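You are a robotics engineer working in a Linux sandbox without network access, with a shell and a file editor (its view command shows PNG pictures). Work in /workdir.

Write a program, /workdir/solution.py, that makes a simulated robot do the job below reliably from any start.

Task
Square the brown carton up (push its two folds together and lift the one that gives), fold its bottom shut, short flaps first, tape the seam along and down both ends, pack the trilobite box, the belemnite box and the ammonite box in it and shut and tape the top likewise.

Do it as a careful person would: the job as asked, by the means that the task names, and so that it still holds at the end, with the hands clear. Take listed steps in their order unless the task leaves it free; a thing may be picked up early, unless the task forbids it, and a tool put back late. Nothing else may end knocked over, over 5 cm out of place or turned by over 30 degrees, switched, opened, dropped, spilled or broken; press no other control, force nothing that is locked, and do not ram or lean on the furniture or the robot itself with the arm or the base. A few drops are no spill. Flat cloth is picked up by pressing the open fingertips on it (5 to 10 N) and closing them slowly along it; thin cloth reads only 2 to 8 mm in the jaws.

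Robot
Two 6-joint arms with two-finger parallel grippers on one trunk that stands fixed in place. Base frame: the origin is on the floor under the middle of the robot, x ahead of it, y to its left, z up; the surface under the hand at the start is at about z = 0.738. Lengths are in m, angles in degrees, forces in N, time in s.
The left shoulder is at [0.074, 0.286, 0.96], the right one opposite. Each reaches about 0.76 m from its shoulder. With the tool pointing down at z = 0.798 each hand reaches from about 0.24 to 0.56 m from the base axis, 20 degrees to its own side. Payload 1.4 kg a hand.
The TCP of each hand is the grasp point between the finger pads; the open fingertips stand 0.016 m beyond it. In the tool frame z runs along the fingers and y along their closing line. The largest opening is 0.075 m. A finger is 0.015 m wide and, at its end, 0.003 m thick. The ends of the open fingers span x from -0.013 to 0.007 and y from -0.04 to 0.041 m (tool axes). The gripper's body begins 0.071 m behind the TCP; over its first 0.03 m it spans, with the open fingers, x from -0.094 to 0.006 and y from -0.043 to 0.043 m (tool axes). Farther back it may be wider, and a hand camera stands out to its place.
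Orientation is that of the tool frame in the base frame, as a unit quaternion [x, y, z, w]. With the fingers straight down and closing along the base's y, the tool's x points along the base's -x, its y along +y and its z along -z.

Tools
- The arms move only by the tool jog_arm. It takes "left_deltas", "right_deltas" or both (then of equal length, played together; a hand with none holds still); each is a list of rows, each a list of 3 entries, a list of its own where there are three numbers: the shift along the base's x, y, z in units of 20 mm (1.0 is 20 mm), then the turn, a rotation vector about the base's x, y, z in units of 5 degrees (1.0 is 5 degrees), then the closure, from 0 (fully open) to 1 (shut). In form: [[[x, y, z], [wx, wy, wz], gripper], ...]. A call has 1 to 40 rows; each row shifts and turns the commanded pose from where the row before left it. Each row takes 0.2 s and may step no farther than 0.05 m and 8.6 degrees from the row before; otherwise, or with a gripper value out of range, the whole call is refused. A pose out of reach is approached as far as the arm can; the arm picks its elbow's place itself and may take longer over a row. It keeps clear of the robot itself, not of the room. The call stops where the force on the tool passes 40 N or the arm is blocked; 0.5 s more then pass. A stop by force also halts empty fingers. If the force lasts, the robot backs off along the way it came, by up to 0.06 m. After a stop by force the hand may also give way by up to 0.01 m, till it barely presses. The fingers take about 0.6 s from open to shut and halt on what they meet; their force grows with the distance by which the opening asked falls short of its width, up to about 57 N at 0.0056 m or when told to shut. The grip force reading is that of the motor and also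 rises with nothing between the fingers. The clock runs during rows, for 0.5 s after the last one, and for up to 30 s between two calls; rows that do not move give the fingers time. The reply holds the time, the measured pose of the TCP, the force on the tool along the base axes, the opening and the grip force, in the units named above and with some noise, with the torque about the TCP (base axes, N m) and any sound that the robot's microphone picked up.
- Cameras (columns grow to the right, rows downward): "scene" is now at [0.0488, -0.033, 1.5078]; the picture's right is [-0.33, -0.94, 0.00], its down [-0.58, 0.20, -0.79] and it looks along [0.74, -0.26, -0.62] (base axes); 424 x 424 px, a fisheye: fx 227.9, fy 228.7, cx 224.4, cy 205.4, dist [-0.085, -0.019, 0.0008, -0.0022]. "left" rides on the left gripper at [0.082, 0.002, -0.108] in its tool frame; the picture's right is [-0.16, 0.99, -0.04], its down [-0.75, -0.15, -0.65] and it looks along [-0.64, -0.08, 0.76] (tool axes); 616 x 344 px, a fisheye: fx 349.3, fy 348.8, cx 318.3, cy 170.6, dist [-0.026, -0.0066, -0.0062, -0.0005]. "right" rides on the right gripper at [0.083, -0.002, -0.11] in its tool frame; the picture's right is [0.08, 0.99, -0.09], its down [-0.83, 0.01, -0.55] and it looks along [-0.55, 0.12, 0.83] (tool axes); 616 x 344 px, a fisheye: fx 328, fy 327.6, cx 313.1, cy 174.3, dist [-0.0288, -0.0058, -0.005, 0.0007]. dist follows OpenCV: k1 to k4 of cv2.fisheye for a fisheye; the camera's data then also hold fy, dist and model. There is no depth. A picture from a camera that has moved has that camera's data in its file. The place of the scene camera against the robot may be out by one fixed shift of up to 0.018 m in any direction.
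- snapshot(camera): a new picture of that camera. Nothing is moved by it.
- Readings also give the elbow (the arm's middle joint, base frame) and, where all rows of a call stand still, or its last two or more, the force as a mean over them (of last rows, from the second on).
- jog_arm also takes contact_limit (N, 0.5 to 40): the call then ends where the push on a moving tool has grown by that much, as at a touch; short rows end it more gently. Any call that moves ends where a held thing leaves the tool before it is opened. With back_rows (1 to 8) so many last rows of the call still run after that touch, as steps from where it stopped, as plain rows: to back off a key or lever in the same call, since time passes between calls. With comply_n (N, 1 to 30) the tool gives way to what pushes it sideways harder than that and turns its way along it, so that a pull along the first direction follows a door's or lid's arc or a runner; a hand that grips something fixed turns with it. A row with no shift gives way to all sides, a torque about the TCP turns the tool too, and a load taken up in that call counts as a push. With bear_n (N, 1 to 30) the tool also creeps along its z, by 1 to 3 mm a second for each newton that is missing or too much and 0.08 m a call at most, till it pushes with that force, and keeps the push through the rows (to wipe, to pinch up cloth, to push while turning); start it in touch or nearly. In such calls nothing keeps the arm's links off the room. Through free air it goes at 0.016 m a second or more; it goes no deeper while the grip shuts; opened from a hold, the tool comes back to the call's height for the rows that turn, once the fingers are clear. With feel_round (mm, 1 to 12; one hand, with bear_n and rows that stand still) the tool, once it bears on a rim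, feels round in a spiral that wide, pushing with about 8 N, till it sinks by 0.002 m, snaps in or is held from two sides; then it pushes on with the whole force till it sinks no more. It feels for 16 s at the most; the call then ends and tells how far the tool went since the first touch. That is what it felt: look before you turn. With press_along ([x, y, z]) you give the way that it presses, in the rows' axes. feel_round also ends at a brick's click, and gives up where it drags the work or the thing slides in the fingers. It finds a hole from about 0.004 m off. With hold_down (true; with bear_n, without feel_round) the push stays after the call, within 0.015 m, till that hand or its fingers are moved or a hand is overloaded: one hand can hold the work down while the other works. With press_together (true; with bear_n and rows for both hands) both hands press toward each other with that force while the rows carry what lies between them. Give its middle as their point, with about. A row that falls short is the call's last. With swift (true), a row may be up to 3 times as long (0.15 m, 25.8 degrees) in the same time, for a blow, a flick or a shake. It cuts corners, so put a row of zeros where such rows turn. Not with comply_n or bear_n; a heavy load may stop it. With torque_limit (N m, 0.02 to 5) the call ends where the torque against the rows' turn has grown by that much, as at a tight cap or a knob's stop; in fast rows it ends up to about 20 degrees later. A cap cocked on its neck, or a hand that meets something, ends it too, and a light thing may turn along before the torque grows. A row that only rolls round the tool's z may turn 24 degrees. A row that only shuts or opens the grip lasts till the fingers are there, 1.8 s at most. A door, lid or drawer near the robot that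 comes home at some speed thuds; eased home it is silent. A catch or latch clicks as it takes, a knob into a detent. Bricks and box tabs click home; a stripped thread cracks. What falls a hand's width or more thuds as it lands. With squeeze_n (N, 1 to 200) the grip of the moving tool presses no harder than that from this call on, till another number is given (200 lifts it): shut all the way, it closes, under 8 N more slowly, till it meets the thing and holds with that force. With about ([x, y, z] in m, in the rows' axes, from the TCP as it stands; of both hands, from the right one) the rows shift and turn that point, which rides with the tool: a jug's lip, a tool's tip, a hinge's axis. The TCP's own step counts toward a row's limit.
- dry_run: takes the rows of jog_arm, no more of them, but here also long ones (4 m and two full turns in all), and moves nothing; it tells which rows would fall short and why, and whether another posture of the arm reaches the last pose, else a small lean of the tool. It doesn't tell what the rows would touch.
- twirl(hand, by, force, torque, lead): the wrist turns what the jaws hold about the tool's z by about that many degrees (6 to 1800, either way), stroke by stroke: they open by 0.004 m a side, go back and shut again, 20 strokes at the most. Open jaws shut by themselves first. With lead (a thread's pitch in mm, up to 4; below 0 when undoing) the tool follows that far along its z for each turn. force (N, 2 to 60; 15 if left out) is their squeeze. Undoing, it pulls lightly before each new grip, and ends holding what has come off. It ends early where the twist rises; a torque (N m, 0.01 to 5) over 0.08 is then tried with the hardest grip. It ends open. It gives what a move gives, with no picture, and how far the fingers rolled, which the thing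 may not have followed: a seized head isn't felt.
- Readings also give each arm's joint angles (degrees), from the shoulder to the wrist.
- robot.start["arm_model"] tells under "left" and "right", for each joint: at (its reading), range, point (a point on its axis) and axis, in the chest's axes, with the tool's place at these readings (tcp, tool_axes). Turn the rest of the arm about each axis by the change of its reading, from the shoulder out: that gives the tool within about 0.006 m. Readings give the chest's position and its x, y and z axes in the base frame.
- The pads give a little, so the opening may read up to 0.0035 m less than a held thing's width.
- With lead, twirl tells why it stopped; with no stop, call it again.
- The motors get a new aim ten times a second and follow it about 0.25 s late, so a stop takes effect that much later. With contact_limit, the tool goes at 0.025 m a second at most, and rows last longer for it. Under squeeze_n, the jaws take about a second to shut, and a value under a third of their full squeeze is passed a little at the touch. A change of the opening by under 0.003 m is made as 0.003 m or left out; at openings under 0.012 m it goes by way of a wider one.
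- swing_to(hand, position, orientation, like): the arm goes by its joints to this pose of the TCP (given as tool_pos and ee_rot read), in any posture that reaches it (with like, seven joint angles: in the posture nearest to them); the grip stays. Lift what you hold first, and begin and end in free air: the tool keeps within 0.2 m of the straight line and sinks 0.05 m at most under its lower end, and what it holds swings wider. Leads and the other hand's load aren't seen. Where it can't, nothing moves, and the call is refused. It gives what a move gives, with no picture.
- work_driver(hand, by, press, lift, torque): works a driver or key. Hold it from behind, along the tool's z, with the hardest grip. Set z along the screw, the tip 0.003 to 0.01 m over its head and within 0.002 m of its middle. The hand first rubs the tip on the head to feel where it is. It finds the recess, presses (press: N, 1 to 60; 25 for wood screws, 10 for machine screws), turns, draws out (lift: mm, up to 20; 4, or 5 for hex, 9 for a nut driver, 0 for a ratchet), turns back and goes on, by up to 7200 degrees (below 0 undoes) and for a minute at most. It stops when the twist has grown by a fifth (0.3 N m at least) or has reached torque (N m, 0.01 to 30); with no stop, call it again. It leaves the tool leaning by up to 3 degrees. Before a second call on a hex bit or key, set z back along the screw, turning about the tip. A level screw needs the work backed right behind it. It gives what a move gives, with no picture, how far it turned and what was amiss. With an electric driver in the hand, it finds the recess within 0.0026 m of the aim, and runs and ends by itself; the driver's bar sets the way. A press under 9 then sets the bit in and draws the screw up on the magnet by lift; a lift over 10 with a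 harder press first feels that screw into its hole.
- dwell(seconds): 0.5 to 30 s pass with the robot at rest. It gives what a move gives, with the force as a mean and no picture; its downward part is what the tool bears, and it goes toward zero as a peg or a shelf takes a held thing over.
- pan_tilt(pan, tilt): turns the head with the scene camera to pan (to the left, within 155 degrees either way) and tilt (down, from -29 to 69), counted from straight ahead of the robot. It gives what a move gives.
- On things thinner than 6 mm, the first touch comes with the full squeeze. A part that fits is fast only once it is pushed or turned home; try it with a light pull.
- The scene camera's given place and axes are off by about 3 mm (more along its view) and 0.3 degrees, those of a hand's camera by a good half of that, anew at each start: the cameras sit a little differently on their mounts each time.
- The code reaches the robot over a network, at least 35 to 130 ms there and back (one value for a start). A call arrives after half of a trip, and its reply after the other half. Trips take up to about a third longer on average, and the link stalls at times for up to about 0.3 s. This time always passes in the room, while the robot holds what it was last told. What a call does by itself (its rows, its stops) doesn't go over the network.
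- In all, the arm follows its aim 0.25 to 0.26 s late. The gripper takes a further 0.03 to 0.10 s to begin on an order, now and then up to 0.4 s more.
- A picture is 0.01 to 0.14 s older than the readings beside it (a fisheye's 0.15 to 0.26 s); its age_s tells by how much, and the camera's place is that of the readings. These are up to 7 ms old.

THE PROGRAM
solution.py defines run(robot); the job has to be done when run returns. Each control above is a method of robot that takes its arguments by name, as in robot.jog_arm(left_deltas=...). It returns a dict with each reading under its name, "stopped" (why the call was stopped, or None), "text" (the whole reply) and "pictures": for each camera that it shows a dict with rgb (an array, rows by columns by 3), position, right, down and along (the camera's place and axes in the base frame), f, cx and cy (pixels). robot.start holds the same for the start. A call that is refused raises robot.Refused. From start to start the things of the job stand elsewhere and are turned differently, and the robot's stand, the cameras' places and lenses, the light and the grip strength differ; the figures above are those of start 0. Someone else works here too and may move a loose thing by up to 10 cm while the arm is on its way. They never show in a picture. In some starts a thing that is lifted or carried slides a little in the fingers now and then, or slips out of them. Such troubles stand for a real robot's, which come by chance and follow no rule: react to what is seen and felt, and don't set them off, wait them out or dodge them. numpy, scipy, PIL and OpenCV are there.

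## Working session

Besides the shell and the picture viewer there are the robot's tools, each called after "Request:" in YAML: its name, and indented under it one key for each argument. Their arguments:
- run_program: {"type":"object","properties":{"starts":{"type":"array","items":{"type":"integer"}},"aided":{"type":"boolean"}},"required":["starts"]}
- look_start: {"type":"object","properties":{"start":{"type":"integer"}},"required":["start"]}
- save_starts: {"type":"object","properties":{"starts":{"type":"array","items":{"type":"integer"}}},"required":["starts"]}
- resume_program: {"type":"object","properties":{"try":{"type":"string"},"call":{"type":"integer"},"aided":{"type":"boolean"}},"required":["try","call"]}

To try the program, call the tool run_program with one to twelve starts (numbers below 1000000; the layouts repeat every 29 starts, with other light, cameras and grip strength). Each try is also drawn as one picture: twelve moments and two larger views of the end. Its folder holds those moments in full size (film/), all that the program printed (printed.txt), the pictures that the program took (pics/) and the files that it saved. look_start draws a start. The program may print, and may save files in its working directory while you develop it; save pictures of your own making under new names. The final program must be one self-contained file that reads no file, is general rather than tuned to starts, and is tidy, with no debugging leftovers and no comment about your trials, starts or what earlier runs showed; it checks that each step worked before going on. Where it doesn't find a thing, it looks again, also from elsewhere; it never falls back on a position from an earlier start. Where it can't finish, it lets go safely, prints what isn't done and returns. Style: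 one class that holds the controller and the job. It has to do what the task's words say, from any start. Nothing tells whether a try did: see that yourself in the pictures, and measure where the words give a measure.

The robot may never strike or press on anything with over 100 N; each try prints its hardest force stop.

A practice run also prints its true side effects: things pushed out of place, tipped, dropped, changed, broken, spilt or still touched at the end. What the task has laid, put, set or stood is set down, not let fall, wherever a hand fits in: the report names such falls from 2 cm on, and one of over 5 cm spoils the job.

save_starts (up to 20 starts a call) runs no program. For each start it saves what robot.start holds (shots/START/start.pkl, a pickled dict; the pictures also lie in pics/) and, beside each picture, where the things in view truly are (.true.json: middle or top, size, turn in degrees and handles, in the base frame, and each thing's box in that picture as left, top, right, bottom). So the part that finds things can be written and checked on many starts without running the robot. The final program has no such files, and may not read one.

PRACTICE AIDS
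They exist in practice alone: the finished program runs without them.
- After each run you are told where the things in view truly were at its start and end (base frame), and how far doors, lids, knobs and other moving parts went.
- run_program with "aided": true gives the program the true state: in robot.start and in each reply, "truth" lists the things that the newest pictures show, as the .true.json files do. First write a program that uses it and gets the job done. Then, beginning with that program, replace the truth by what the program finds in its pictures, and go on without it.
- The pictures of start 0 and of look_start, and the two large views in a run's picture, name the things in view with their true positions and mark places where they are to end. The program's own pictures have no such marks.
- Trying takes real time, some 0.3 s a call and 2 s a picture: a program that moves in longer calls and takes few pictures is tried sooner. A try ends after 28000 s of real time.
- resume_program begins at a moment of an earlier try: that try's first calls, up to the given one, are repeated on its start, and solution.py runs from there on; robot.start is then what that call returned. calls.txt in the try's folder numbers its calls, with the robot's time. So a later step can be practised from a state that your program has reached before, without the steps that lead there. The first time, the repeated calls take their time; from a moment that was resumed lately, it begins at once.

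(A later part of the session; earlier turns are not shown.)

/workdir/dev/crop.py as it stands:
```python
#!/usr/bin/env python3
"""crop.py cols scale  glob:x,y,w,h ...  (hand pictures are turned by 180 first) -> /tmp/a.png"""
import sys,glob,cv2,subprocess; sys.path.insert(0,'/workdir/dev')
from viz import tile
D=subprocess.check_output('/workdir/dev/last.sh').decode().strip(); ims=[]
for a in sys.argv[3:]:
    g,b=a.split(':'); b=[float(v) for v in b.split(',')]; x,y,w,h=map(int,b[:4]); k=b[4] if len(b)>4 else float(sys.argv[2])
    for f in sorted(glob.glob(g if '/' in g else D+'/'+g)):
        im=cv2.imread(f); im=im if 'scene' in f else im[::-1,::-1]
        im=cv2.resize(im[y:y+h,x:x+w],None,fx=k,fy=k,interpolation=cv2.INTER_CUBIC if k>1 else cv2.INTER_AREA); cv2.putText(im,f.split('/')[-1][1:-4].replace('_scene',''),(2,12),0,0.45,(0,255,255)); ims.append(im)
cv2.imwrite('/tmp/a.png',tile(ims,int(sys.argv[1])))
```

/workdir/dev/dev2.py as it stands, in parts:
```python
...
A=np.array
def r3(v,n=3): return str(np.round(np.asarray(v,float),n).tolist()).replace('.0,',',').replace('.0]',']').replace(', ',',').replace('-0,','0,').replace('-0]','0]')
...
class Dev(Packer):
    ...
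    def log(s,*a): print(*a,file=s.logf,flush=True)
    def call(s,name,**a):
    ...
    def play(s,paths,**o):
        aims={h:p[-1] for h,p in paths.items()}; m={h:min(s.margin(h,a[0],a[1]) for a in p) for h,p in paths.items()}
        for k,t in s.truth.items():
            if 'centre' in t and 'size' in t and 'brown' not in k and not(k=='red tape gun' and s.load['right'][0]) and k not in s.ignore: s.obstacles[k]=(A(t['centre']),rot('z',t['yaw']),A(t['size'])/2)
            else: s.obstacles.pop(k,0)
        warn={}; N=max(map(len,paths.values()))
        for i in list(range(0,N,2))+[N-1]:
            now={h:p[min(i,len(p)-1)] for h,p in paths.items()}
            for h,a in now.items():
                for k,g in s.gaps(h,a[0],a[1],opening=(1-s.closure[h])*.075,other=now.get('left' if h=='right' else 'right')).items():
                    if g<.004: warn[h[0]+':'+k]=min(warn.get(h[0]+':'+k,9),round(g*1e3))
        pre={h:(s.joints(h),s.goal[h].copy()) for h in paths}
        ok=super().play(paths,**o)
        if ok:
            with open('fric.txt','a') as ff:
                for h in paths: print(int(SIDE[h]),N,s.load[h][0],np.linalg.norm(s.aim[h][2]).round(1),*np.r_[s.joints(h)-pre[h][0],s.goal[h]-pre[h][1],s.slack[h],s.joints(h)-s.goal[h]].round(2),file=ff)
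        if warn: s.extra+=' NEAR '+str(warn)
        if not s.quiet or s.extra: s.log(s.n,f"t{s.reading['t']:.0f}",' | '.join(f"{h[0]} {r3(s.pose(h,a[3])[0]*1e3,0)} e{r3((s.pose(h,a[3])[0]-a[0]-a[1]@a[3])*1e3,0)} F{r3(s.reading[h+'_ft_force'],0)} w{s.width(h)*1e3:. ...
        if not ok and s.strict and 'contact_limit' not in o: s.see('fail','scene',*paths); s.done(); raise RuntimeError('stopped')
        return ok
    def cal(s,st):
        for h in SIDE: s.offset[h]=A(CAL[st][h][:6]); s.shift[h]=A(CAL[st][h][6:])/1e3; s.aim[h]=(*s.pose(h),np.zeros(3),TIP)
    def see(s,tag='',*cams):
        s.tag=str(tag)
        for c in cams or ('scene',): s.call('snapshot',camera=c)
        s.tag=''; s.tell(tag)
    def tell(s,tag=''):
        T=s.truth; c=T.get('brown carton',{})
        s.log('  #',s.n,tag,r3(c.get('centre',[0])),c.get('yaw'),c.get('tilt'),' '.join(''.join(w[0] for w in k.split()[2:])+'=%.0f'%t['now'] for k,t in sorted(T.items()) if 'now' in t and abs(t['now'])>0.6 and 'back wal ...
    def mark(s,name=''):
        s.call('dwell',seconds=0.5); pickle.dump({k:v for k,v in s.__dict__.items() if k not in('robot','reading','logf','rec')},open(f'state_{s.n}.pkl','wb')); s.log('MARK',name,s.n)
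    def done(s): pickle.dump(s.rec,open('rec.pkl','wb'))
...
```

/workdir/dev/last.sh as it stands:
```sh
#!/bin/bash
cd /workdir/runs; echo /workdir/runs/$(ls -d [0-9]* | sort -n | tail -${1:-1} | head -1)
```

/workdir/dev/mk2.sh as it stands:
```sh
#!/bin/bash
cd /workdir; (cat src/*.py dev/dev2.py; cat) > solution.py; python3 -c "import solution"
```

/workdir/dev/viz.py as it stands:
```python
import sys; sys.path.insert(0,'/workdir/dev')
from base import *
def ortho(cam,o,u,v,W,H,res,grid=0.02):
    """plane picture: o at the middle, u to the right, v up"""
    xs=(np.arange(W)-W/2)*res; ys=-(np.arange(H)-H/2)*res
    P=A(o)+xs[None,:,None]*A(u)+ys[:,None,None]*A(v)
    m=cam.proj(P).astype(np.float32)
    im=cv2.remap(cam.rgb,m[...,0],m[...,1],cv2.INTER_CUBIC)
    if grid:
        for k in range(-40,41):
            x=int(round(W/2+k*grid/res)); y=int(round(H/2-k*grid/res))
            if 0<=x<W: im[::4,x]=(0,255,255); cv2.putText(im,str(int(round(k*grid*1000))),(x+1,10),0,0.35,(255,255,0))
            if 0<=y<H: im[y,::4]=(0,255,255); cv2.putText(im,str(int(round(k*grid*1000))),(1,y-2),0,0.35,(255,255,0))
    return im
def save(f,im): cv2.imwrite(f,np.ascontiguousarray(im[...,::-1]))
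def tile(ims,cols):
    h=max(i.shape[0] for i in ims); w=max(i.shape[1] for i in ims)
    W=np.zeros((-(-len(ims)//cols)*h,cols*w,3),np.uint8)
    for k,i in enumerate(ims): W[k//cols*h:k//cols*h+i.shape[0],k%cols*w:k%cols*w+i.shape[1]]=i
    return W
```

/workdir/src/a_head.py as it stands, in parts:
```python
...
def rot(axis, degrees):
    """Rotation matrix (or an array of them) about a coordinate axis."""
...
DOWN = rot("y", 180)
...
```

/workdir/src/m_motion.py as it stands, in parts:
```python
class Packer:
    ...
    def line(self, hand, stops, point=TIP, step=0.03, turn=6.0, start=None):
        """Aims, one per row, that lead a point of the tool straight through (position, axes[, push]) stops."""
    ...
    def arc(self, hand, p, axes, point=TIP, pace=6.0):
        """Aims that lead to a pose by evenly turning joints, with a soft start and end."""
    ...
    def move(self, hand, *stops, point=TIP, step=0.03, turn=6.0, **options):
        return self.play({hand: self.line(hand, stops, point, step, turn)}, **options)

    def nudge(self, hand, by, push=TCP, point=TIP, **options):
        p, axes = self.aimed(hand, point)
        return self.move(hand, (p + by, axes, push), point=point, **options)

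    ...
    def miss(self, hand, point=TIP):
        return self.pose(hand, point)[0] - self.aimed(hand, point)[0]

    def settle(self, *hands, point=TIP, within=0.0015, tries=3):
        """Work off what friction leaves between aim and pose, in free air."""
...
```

View /tmp/a.png

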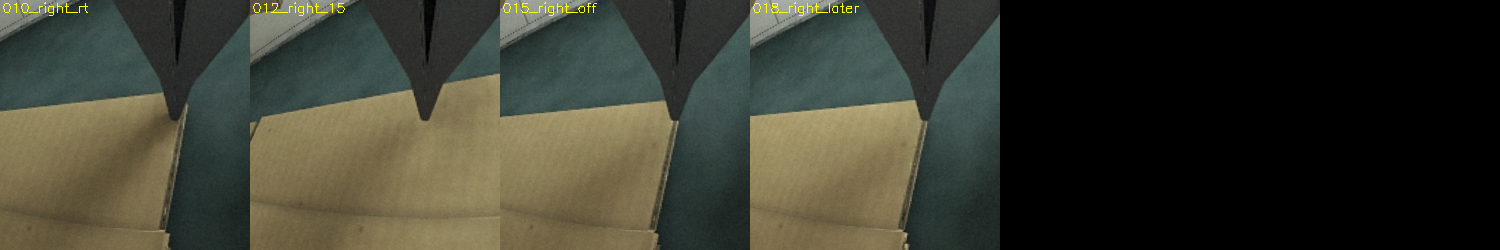

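```bash
cd /workdir && python3 - <<'EOF'
s=open('/workdir/dev/dev2.py').read()
s=s.replace("""if not s.quiet or s.extra: s.log(s.n,""","""s.extra+=s.change()
        s.log(('.' if s.quiet and not s.extra else '')+str(s.n),""")
s=s.replace("    def tell(s","""    def change(s):
        T=s.truth; c=T.get('brown carton')
        if not c: return ''
        now={'C':r3(np.r_[A(c['centre'])*1e3,c['yaw'],c['tilt']],0),**{''.join(w[0] for w in k.split()[2:]):'%.0f'%(t['now']+1e-3) for k,t in T.items() if 'now' in t and 'back wall' not in k and 'right wall' not in k}}
        now={k:v.replace('-0','0') for k,v in now.items()}; old=getattr(s,'shown',now); s.shown=now
        return ''.join(f' {k}={v}' for k,v in now.items() if old.get(k,'0')!=v)
    def tell(s""")
s=s.replace("s.tag=''; s.tell(tag)","s.tag=''; s.log('  #',s.n,tag,s.change(),*[{a:b for a,b in t.items() if a!='box'} for k,t in s.truth.items() if 'tape' in k and k!='red tape gun'])")
open('/workdir/dev/dev2.py','w').write(s)
EOF
dev/mk2.sh <<'EOF'
def run(robot):
    d=Dev(robot,'022',8); l,r='left','right'; d.see('',r,'scene')
    T=0.747
    C=d.truth['brown carton']; Rc=rot('z',C['yaw']+90); s=-Rc[:,1]; f=Rc[:,0]
    L=A(C['centre'])-0.1*s; L[2]=T; d.log(r3(d.miss(l)),d.reading['left_ft_force'])
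    RR=Rc@rot('x',20)@DOWN
    pr=lambda a:L+.338*s+(.045+.058*np.cos(np.radians(a)))*f+(.003+.058*np.sin(np.radians(a)))*Z
    d.nudge(r,.01*Z)
    d.move(r,(pr(0)+.01*s+.02*Z,RR),(pr(0)+.008*s,RR),step=.005)
    d.move(r,(pr(0),RR),(pr(0),RR,-4*s),step=.003); d.see('rt',r)
    for a in (15,40,70):
        d.move(r,(pr(a),RR,-4*s+.5*Z),step=.004); d.see(a,r)
        if np.linalg.norm(d.miss(r))>.02: break
    d.mark()
    d.move(r,(pr(a),RR),(pr(a)+.02*s,RR),step=.004); d.see('off',r,'scene'); d.call('dwell',seconds=5); d.see('later',r)
    d.mark(); d.done()
EOF
```

```text
(no output)
```

Request:
resume_program:
  try: "022_start17"
  call: 8
  aided: true

```text
start 17: the program ran to its end; ended at 33 s after 17 calls; force stops 0; side effects: loan left is still touched; picture: runs/023_start17/film.png
truly, at the start (base frame, m): brown carton middle [0.4, -0.171, 0.749], turned -100.0 degrees; trilobite box middle [0.297, 0.035, 0.773], turned 91.0 degrees; brown carton inside top [0.361, -0.163, 0.821], turned -100.0 degrees; belemnite box middle [0.461, 0.043, 0.773], turned -99.0 degrees; ammonite box middle [0.377, 0.035, 0.773], turned 169.0 degrees; brown carton front bottom flap middle [0.32, -0.156, 0.749], turned to 0.0 degrees (shut 90.0, open 0.0); brown carton left bottom flap middle [0.329, -0.127, 0.755], turned to 0.0 degrees (shut 90.0, open 0.0); brown carton back bottom flap middle [0.295, -0.294, 0.758], turned to 0.0 degrees (shut 90.0, open 0.0); brown carton left wall middle [0.405, -0.141, 0.755], turned to 2.0 degrees (shut 90.0, open 0.0); brown carton back wall middle [0.375, -0.308, 0.758], turned to 178.0 degrees (shut 90.0, open 0.0); brown carton front top flap middle [0.48, -0.185, 0.749], turned to 0.0 degrees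 (shut 90.0, open 0.0); brown carton left top flap middle [0.481, -0.155, 0.755], turned to 0.0 degrees (shut 90.0, open 0.0); brown carton back top flap middle [0.455, -0.323, 0.758], turned to 0.0 degrees (shut 90.0, open 0.0); loan board middle [0.377, 0.035, 0.753], turned 90.0 degrees; carton leaflet middle [0.721, -0.25, 0.88], turned -82.0 degrees; red tape gun middle [0.407, -0.552, 0.776], turned -6.0 degrees
truly, at the end (base frame, m): brown carton middle [0.392, -0.185, 0.749], turned -100.0 degrees; trilobite box middle [0.297, 0.035, 0.773], turned 91.0 degrees; brown carton inside top [0.353, -0.178, 0.821], turned -100.0 degrees; belemnite box middle [0.461, 0.043, 0.773], turned -99.0 degrees; ammonite box middle [0.377, 0.035, 0.773], turned 169.0 degrees; brown carton left wall middle [0.397, -0.155, 0.755], turned to 2.0 degrees (shut 90.0, open 0.0); brown carton left bottom flap middle [0.321, -0.142, 0.755], turned to 0.0 degrees (shut 90.0, open 0.0); brown carton front bottom flap middle [0.312, -0.171, 0.749], turned to 0.0 degrees (shut 90.0, open 0.0); brown carton left top flap middle [0.474, -0.168, 0.755], turned to 0.0 degrees (shut 90.0, open 0.0); brown carton front top flap middle [0.473, -0.198, 0.749], turned to 0.0 degrees (shut 90.0, open 0.0); red tape gun middle [0.407, -0.552, 0.776], turned -6.0 degrees; brown carton right top flap middle [0.441, -0.365, 0.752], turned to 0.7 degrees (shut 90.0, open 0.0); brown carton back top flap middle [0.449, -0.336, 0.758], turned to -0.8 degrees (shut 90.0, open 0.0); brown carton right wall middle [0.364, -0.353, 0.752], turned to 2.0 degrees (shut 90.0, open 0.0); brown carton back wall middle [0.369, -0.323, 0.758], turned to 178.0 degrees (shut 90.0, open 0.0); brown carton back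 bottom flap middle [0.289, -0.309, 0.758], turned to 0.0 degrees (shut 90.0, open 0.0)
truly, parts that move: brown carton front bottom flap turns from 90 (shut) to 0 (open) degrees: 0 at the start, 0 to 0 on the way, 0 at the end; brown carton left bottom flap turns from 90 (shut) to 0 (open) degrees: 0 at the start, 0 to 0 on the way, 0 at the end; brown carton back bottom flap turns from 90 (shut) to 0 (open) degrees: 0 at the start, 0 to 0 on the way, 0 at the end; brown carton left wall turns from 90 (shut) to 0 (open) degrees: 2 at the start, 2 to 2 on the way, 2 at the end; brown carton back wall turns from 90 (shut) to 0 (open) degrees: 178 at the start, 178 to 178 on the way, 178 at the end; brown carton front top flap turns from 90 (shut) to 0 (open) degrees: 0 at the start, 0 to 0 on the way, 0 at the end; brown carton left top flap turns from 90 (shut) to 0 (open) degrees: 0 at the start, 0 to 0 on the way, 0 at the end; brown carton back top flap turns from 90 (shut) to 0 (open) degrees: 0 at the start, -3.2 to 0.6 on the way, -0.8 at the end
```

```bash
cd /workdir && dev/lg; dev/crop.py 6 1 'v*right*:130,90,250,250'
```

```text
  # 10  
[-0.01,0.006,0.002] [-1.5, 2.7, 24.2]
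11 t15 r [458,-434,761] e[0,1,0] F[3,-4,-1] w0 
12 t17 r [450,-445,751] e[-1,0,1] F[0,0,1] w0  NEAR {'r:red tape gun': -1}
13 t19 r [449,-433,748] e[-3,4,-2] F[2,-8,2] w0  NEAR {'r:red tape gun': 1}
  # 14 rt 
15 t20 r [450,-433,754] e[0,3,-11] F[6,-7,-5] w0  btf=-3 rtf=3
  # 16 15 
17 t22 r [435,-414,788] e[-4,21,1] F[4,-3,-1] w0  btf=-1 rtf=1
  # 18 40 
MARK  19
20 t26 r [434,-456,788] e[-1,-1,1] F[-5,2,1] w0 
  # 22 off 
  # 24 later 
MARK  25
```

View /tmp/a.png

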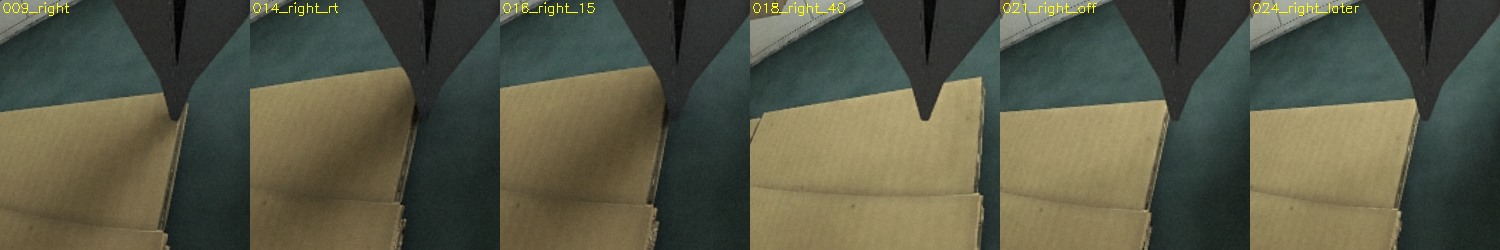

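```bash
cd /workdir && dev/mk2.sh <<'EOF'
def run(robot):
    d=Dev(robot); d.cal(17); l,r='left','right'; d.ignore={'carton leaflet'}
    d.call('pan_tilt',pan=-20,tilt=58); d.see()
    T=0.747; tl,tr,zr=33,27,.0055
    C=d.truth['brown carton']; Rc=rot('z',C['yaw']+90); s=-Rc[:,1]; f=Rc[:,0]
    L=A(C['centre'])-0.1*s-.01*f; L[2]=T
    RL=Rc@rot('x',-tl)@DOWN; RR=Rc@rot('x',tr)@DOWN
    d.closure={l:1,r:1}
    def both(kl,zl,kr,zr,F=0,P=0,step=.004): return d.play({l:d.line(l,[(L+kl*s+zl*Z,RL,F*s-P*Z)],step=step),r:d.line(r,[(L+(.34-kr)*s+zr*Z,RR,-F*s)],step=step)})
    d.play({l:d.arc(l,L-.012*s+.05*Z,RL),r:d.arc(r,L+.352*s+.05*Z,RR)})
    both(-.012,.01,-.012,.02,step=.01)
    both(-.001,.004,-.008,zr); d.settle(l,r,within=.0015)
    both(.0,.002,-.008,zr,0,6); d.see('near',l,r); d.mark()
    both(.0,.002,.0,zr,4,6); d.see('touch',l,r)
    for F,z in ((7,.008),(10,.015),(14,.015),(18,.015),(22,.015),(26,.015),(30,.015)):
        if np.linalg.norm(d.miss(r)-d.miss(l))>.025 or d.truth['brown carton left wall']['now']>6: break
        both(.0,.002,.0,zr+z,F,6); d.see(F,l,r); d.log(d.truth['brown carton left wall']['now'])
    d.mark(); d.done()
EOF
```

```text
(no output)
```

Request:
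run_program:
  starts: [17]
  aided: true

```text
start 17: the program ran to its end; ended at 23 s after 34 calls; force stops 0; side effects: loan is still touched; loan right is still touched; picture: runs/024_start17/film.png
truly, at the start (base frame, m): brown carton middle [0.4, -0.171, 0.749], turned -100.0 degrees; trilobite box middle [0.297, 0.035, 0.773], turned 91.0 degrees; brown carton inside top [0.361, -0.163, 0.821], turned -100.0 degrees; belemnite box middle [0.461, 0.043, 0.773], turned -99.0 degrees; ammonite box middle [0.377, 0.035, 0.773], turned 169.0 degrees; brown carton front bottom flap middle [0.32, -0.156, 0.749], turned to 0.0 degrees (shut 90.0, open 0.0); brown carton left bottom flap middle [0.329, -0.127, 0.755], turned to 0.0 degrees (shut 90.0, open 0.0); brown carton back bottom flap middle [0.295, -0.294, 0.758], turned to 0.0 degrees (shut 90.0, open 0.0); brown carton left wall middle [0.405, -0.141, 0.755], turned to 2.0 degrees (shut 90.0, open 0.0); brown carton back wall middle [0.375, -0.308, 0.758], turned to 178.0 degrees (shut 90.0, open 0.0); brown carton front top flap middle [0.48, -0.185, 0.749], turned to 0.0 degrees (shut 90.0, open 0.0); brown carton left top flap middle [0.481, -0.155, 0.755], turned to 0.0 degrees (shut 90.0, open 0.0); brown carton back top flap middle [0.455, -0.323, 0.758], turned to 0.0 degrees (shut 90.0, open 0.0); loan board middle [0.377, 0.035, 0.753], turned 90.0 degrees; carton leaflet middle [0.721, -0.25, 0.88], turned -82.0 degrees; red tape gun middle [0.407, -0.552, 0.776], turned -6.0 degrees
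truly, at the end (base frame, m): brown carton middle [0.4, -0.165, 0.753], turned -102.0 degrees; trilobite box middle [0.297, 0.035, 0.773], turned 91.0 degrees; brown carton inside top [0.362, -0.154, 0.825], turned -102.0 degrees; belemnite box middle [0.461, 0.043, 0.773], turned -99.0 degrees; ammonite box middle [0.377, 0.035, 0.773], turned 169.0 degrees; brown carton left wall middle [0.406, -0.135, 0.758], turned to 2.0 degrees (shut 90.0, open 0.0); brown carton right wall middle [0.365, -0.332, 0.762], turned to 2.0 degrees (shut 90.0, open 0.0); loan board middle [0.377, 0.035, 0.753], turned 90.0 degrees; brown carton left bottom flap middle [0.33, -0.119, 0.759], turned to 0.0 degrees (shut 90.0, open 0.0); brown carton right bottom flap middle [0.289, -0.315, 0.762], turned to -0.0 degrees (shut 90.0, open 0.0); brown carton back wall middle [0.371, -0.302, 0.767], turned to 178.0 degrees (shut 90.0, open 0.0); brown carton left top flap middle [0.482, -0.151, 0.758], turned to 0.0 degrees (shut 90.0, open 0.0); brown carton front bottom flap middle [0.32, -0.148, 0.754], turned to 0.0 degrees (shut 90.0, open 0.0); brown carton back bottom flap middle [0.291, -0.285, 0.767], turned to 0.0 degrees (shut 90.0, open 0.0); brown carton back top flap middle [0.45, -0.318, 0.767], turned to 0.0 degrees (shut 90.0, open 0.0); red tape gun middle [0.407, -0.552, 0.776], turned -6.0 degrees
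truly, parts that move: brown carton front bottom flap turns from 90 (shut) to 0 (open) degrees: 0 at the start, 0 to 0 on the way, 0 at the end; brown carton left bottom flap turns from 90 (shut) to 0 (open) degrees: 0 at the start, 0 to 0 on the way, 0 at the end; brown carton back bottom flap turns from 90 (shut) to 0 (open) degrees: 0 at the start, 0 to 0 on the way, 0 at the end; brown carton left wall turns from 90 (shut) to 0 (open) degrees: 2 at the start, 2 to 2 on the way, 2 at the end; brown carton back wall turns from 90 (shut) to 0 (open) degrees: 178 at the start, 178 to 178 on the way, 178 at the end; brown carton front top flap turns from 90 (shut) to 0 (open) degrees: 0 at the start, 0 to 0 on the way, 0 at the end; brown carton left top flap turns from 90 (shut) to 0 (open) degrees: 0 at the start, 0 to 0 on the way, 0 at the end; brown carton back top flap turns from 90 (shut) to 0 (open) degrees: 0 at the start, 0 to 0 on the way, 0 at the end
```

```bash
cd /workdir && dev/lg | tail -n +5; dev/crop.py 9 2 'v*left*:290,190,80,80' 'v*right*:265,170,80,80'
```

```text
6 t10 l [410,-70,752] e[3,0,1] F[-6,3,2] w0 | r [348,-413,752] e[0,0,-1] F[-3,1,1] w0  NEAR {'r:red tape gun': 0}
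7 t10 l [408,-72,753] e[0,-2,2] F[5,-1,0] w0 
8 t11 l [411,-70,753] e[3,0,2] F[6,-3,2] w0 
9 t12 l [409,-69,750] e[1,1,1] F[1,-1,9] w0 | r [348,-413,752] e[1,1,-1] F[-2,0,2] w0  NEAR {'r:red tape gun': 0}
  # 11 near 
MARK  12
13 t14 l [408,-73,752] e[0,-2,3] F[-2,8,6] w0 | r [342,-399,752] e[-6,6,-1] F[1,-8,-2] w0  NEAR {'r:red tape gun': 0} C=[400,-166,749,-102,0]
  # 15 touch 
16 t16 l [407,-74,753] e[-1,-3,4] F[-2,9,5] w0 | r [343,-399,757] e[-6,7,-3] F[0,-9,-3] w0  C=[400,-166,751,-102,1]
  # 18 7 
2.0
19 t17 l [407,-74,754] e[-1,-3,5] F[3,11,5] w0 | r [342,-397,765] e[-6,9,-3] F[-1,-12,-2] w0  C=[400,-165,753,-102,2]
  # 21 10 
2.0
22 t18 l [406,-75,755] e[-1,-5,6] F[1,16,5] w0 | r [341,-396,765] e[-8,10,-3] F[-4,-14,0] w0 
  # 24 14 
2.0
25 t19 l [405,-77,755] e[-2,-6,6] F[3,20,6] w0 | r [340,-395,765] e[-8,11,-3] F[-4,-18,0] w0 
  # 27 18 
2.0
28 t20 l [404,-78,756] e[-3,-7,7] F[1,25,5] w0 | r [339,-394,765] e[-9,12,-2] F[-5,-22,1] w0 
  # 30 22 
2.0
31 t22 l [404,-78,756] e[-3,-7,7] F[3,29,4] w0 | r [338,-391,765] e[-11,15,-2] F[-6,-27,0] w0 
  # 33 26 
2.0
MARK  34
```

View /tmp/a.png

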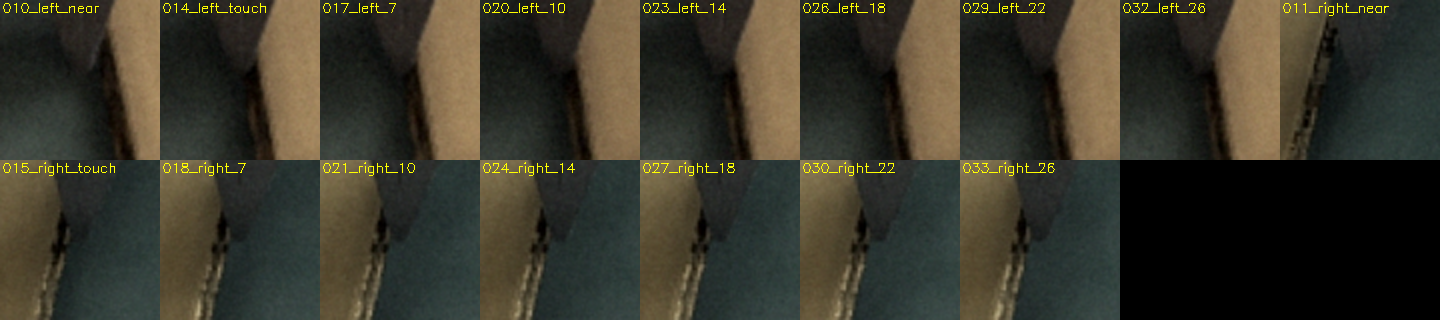

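```bash
cd /workdir; ls
```

```text
dev
pics
runs
shots
solution.py
src
start0
```

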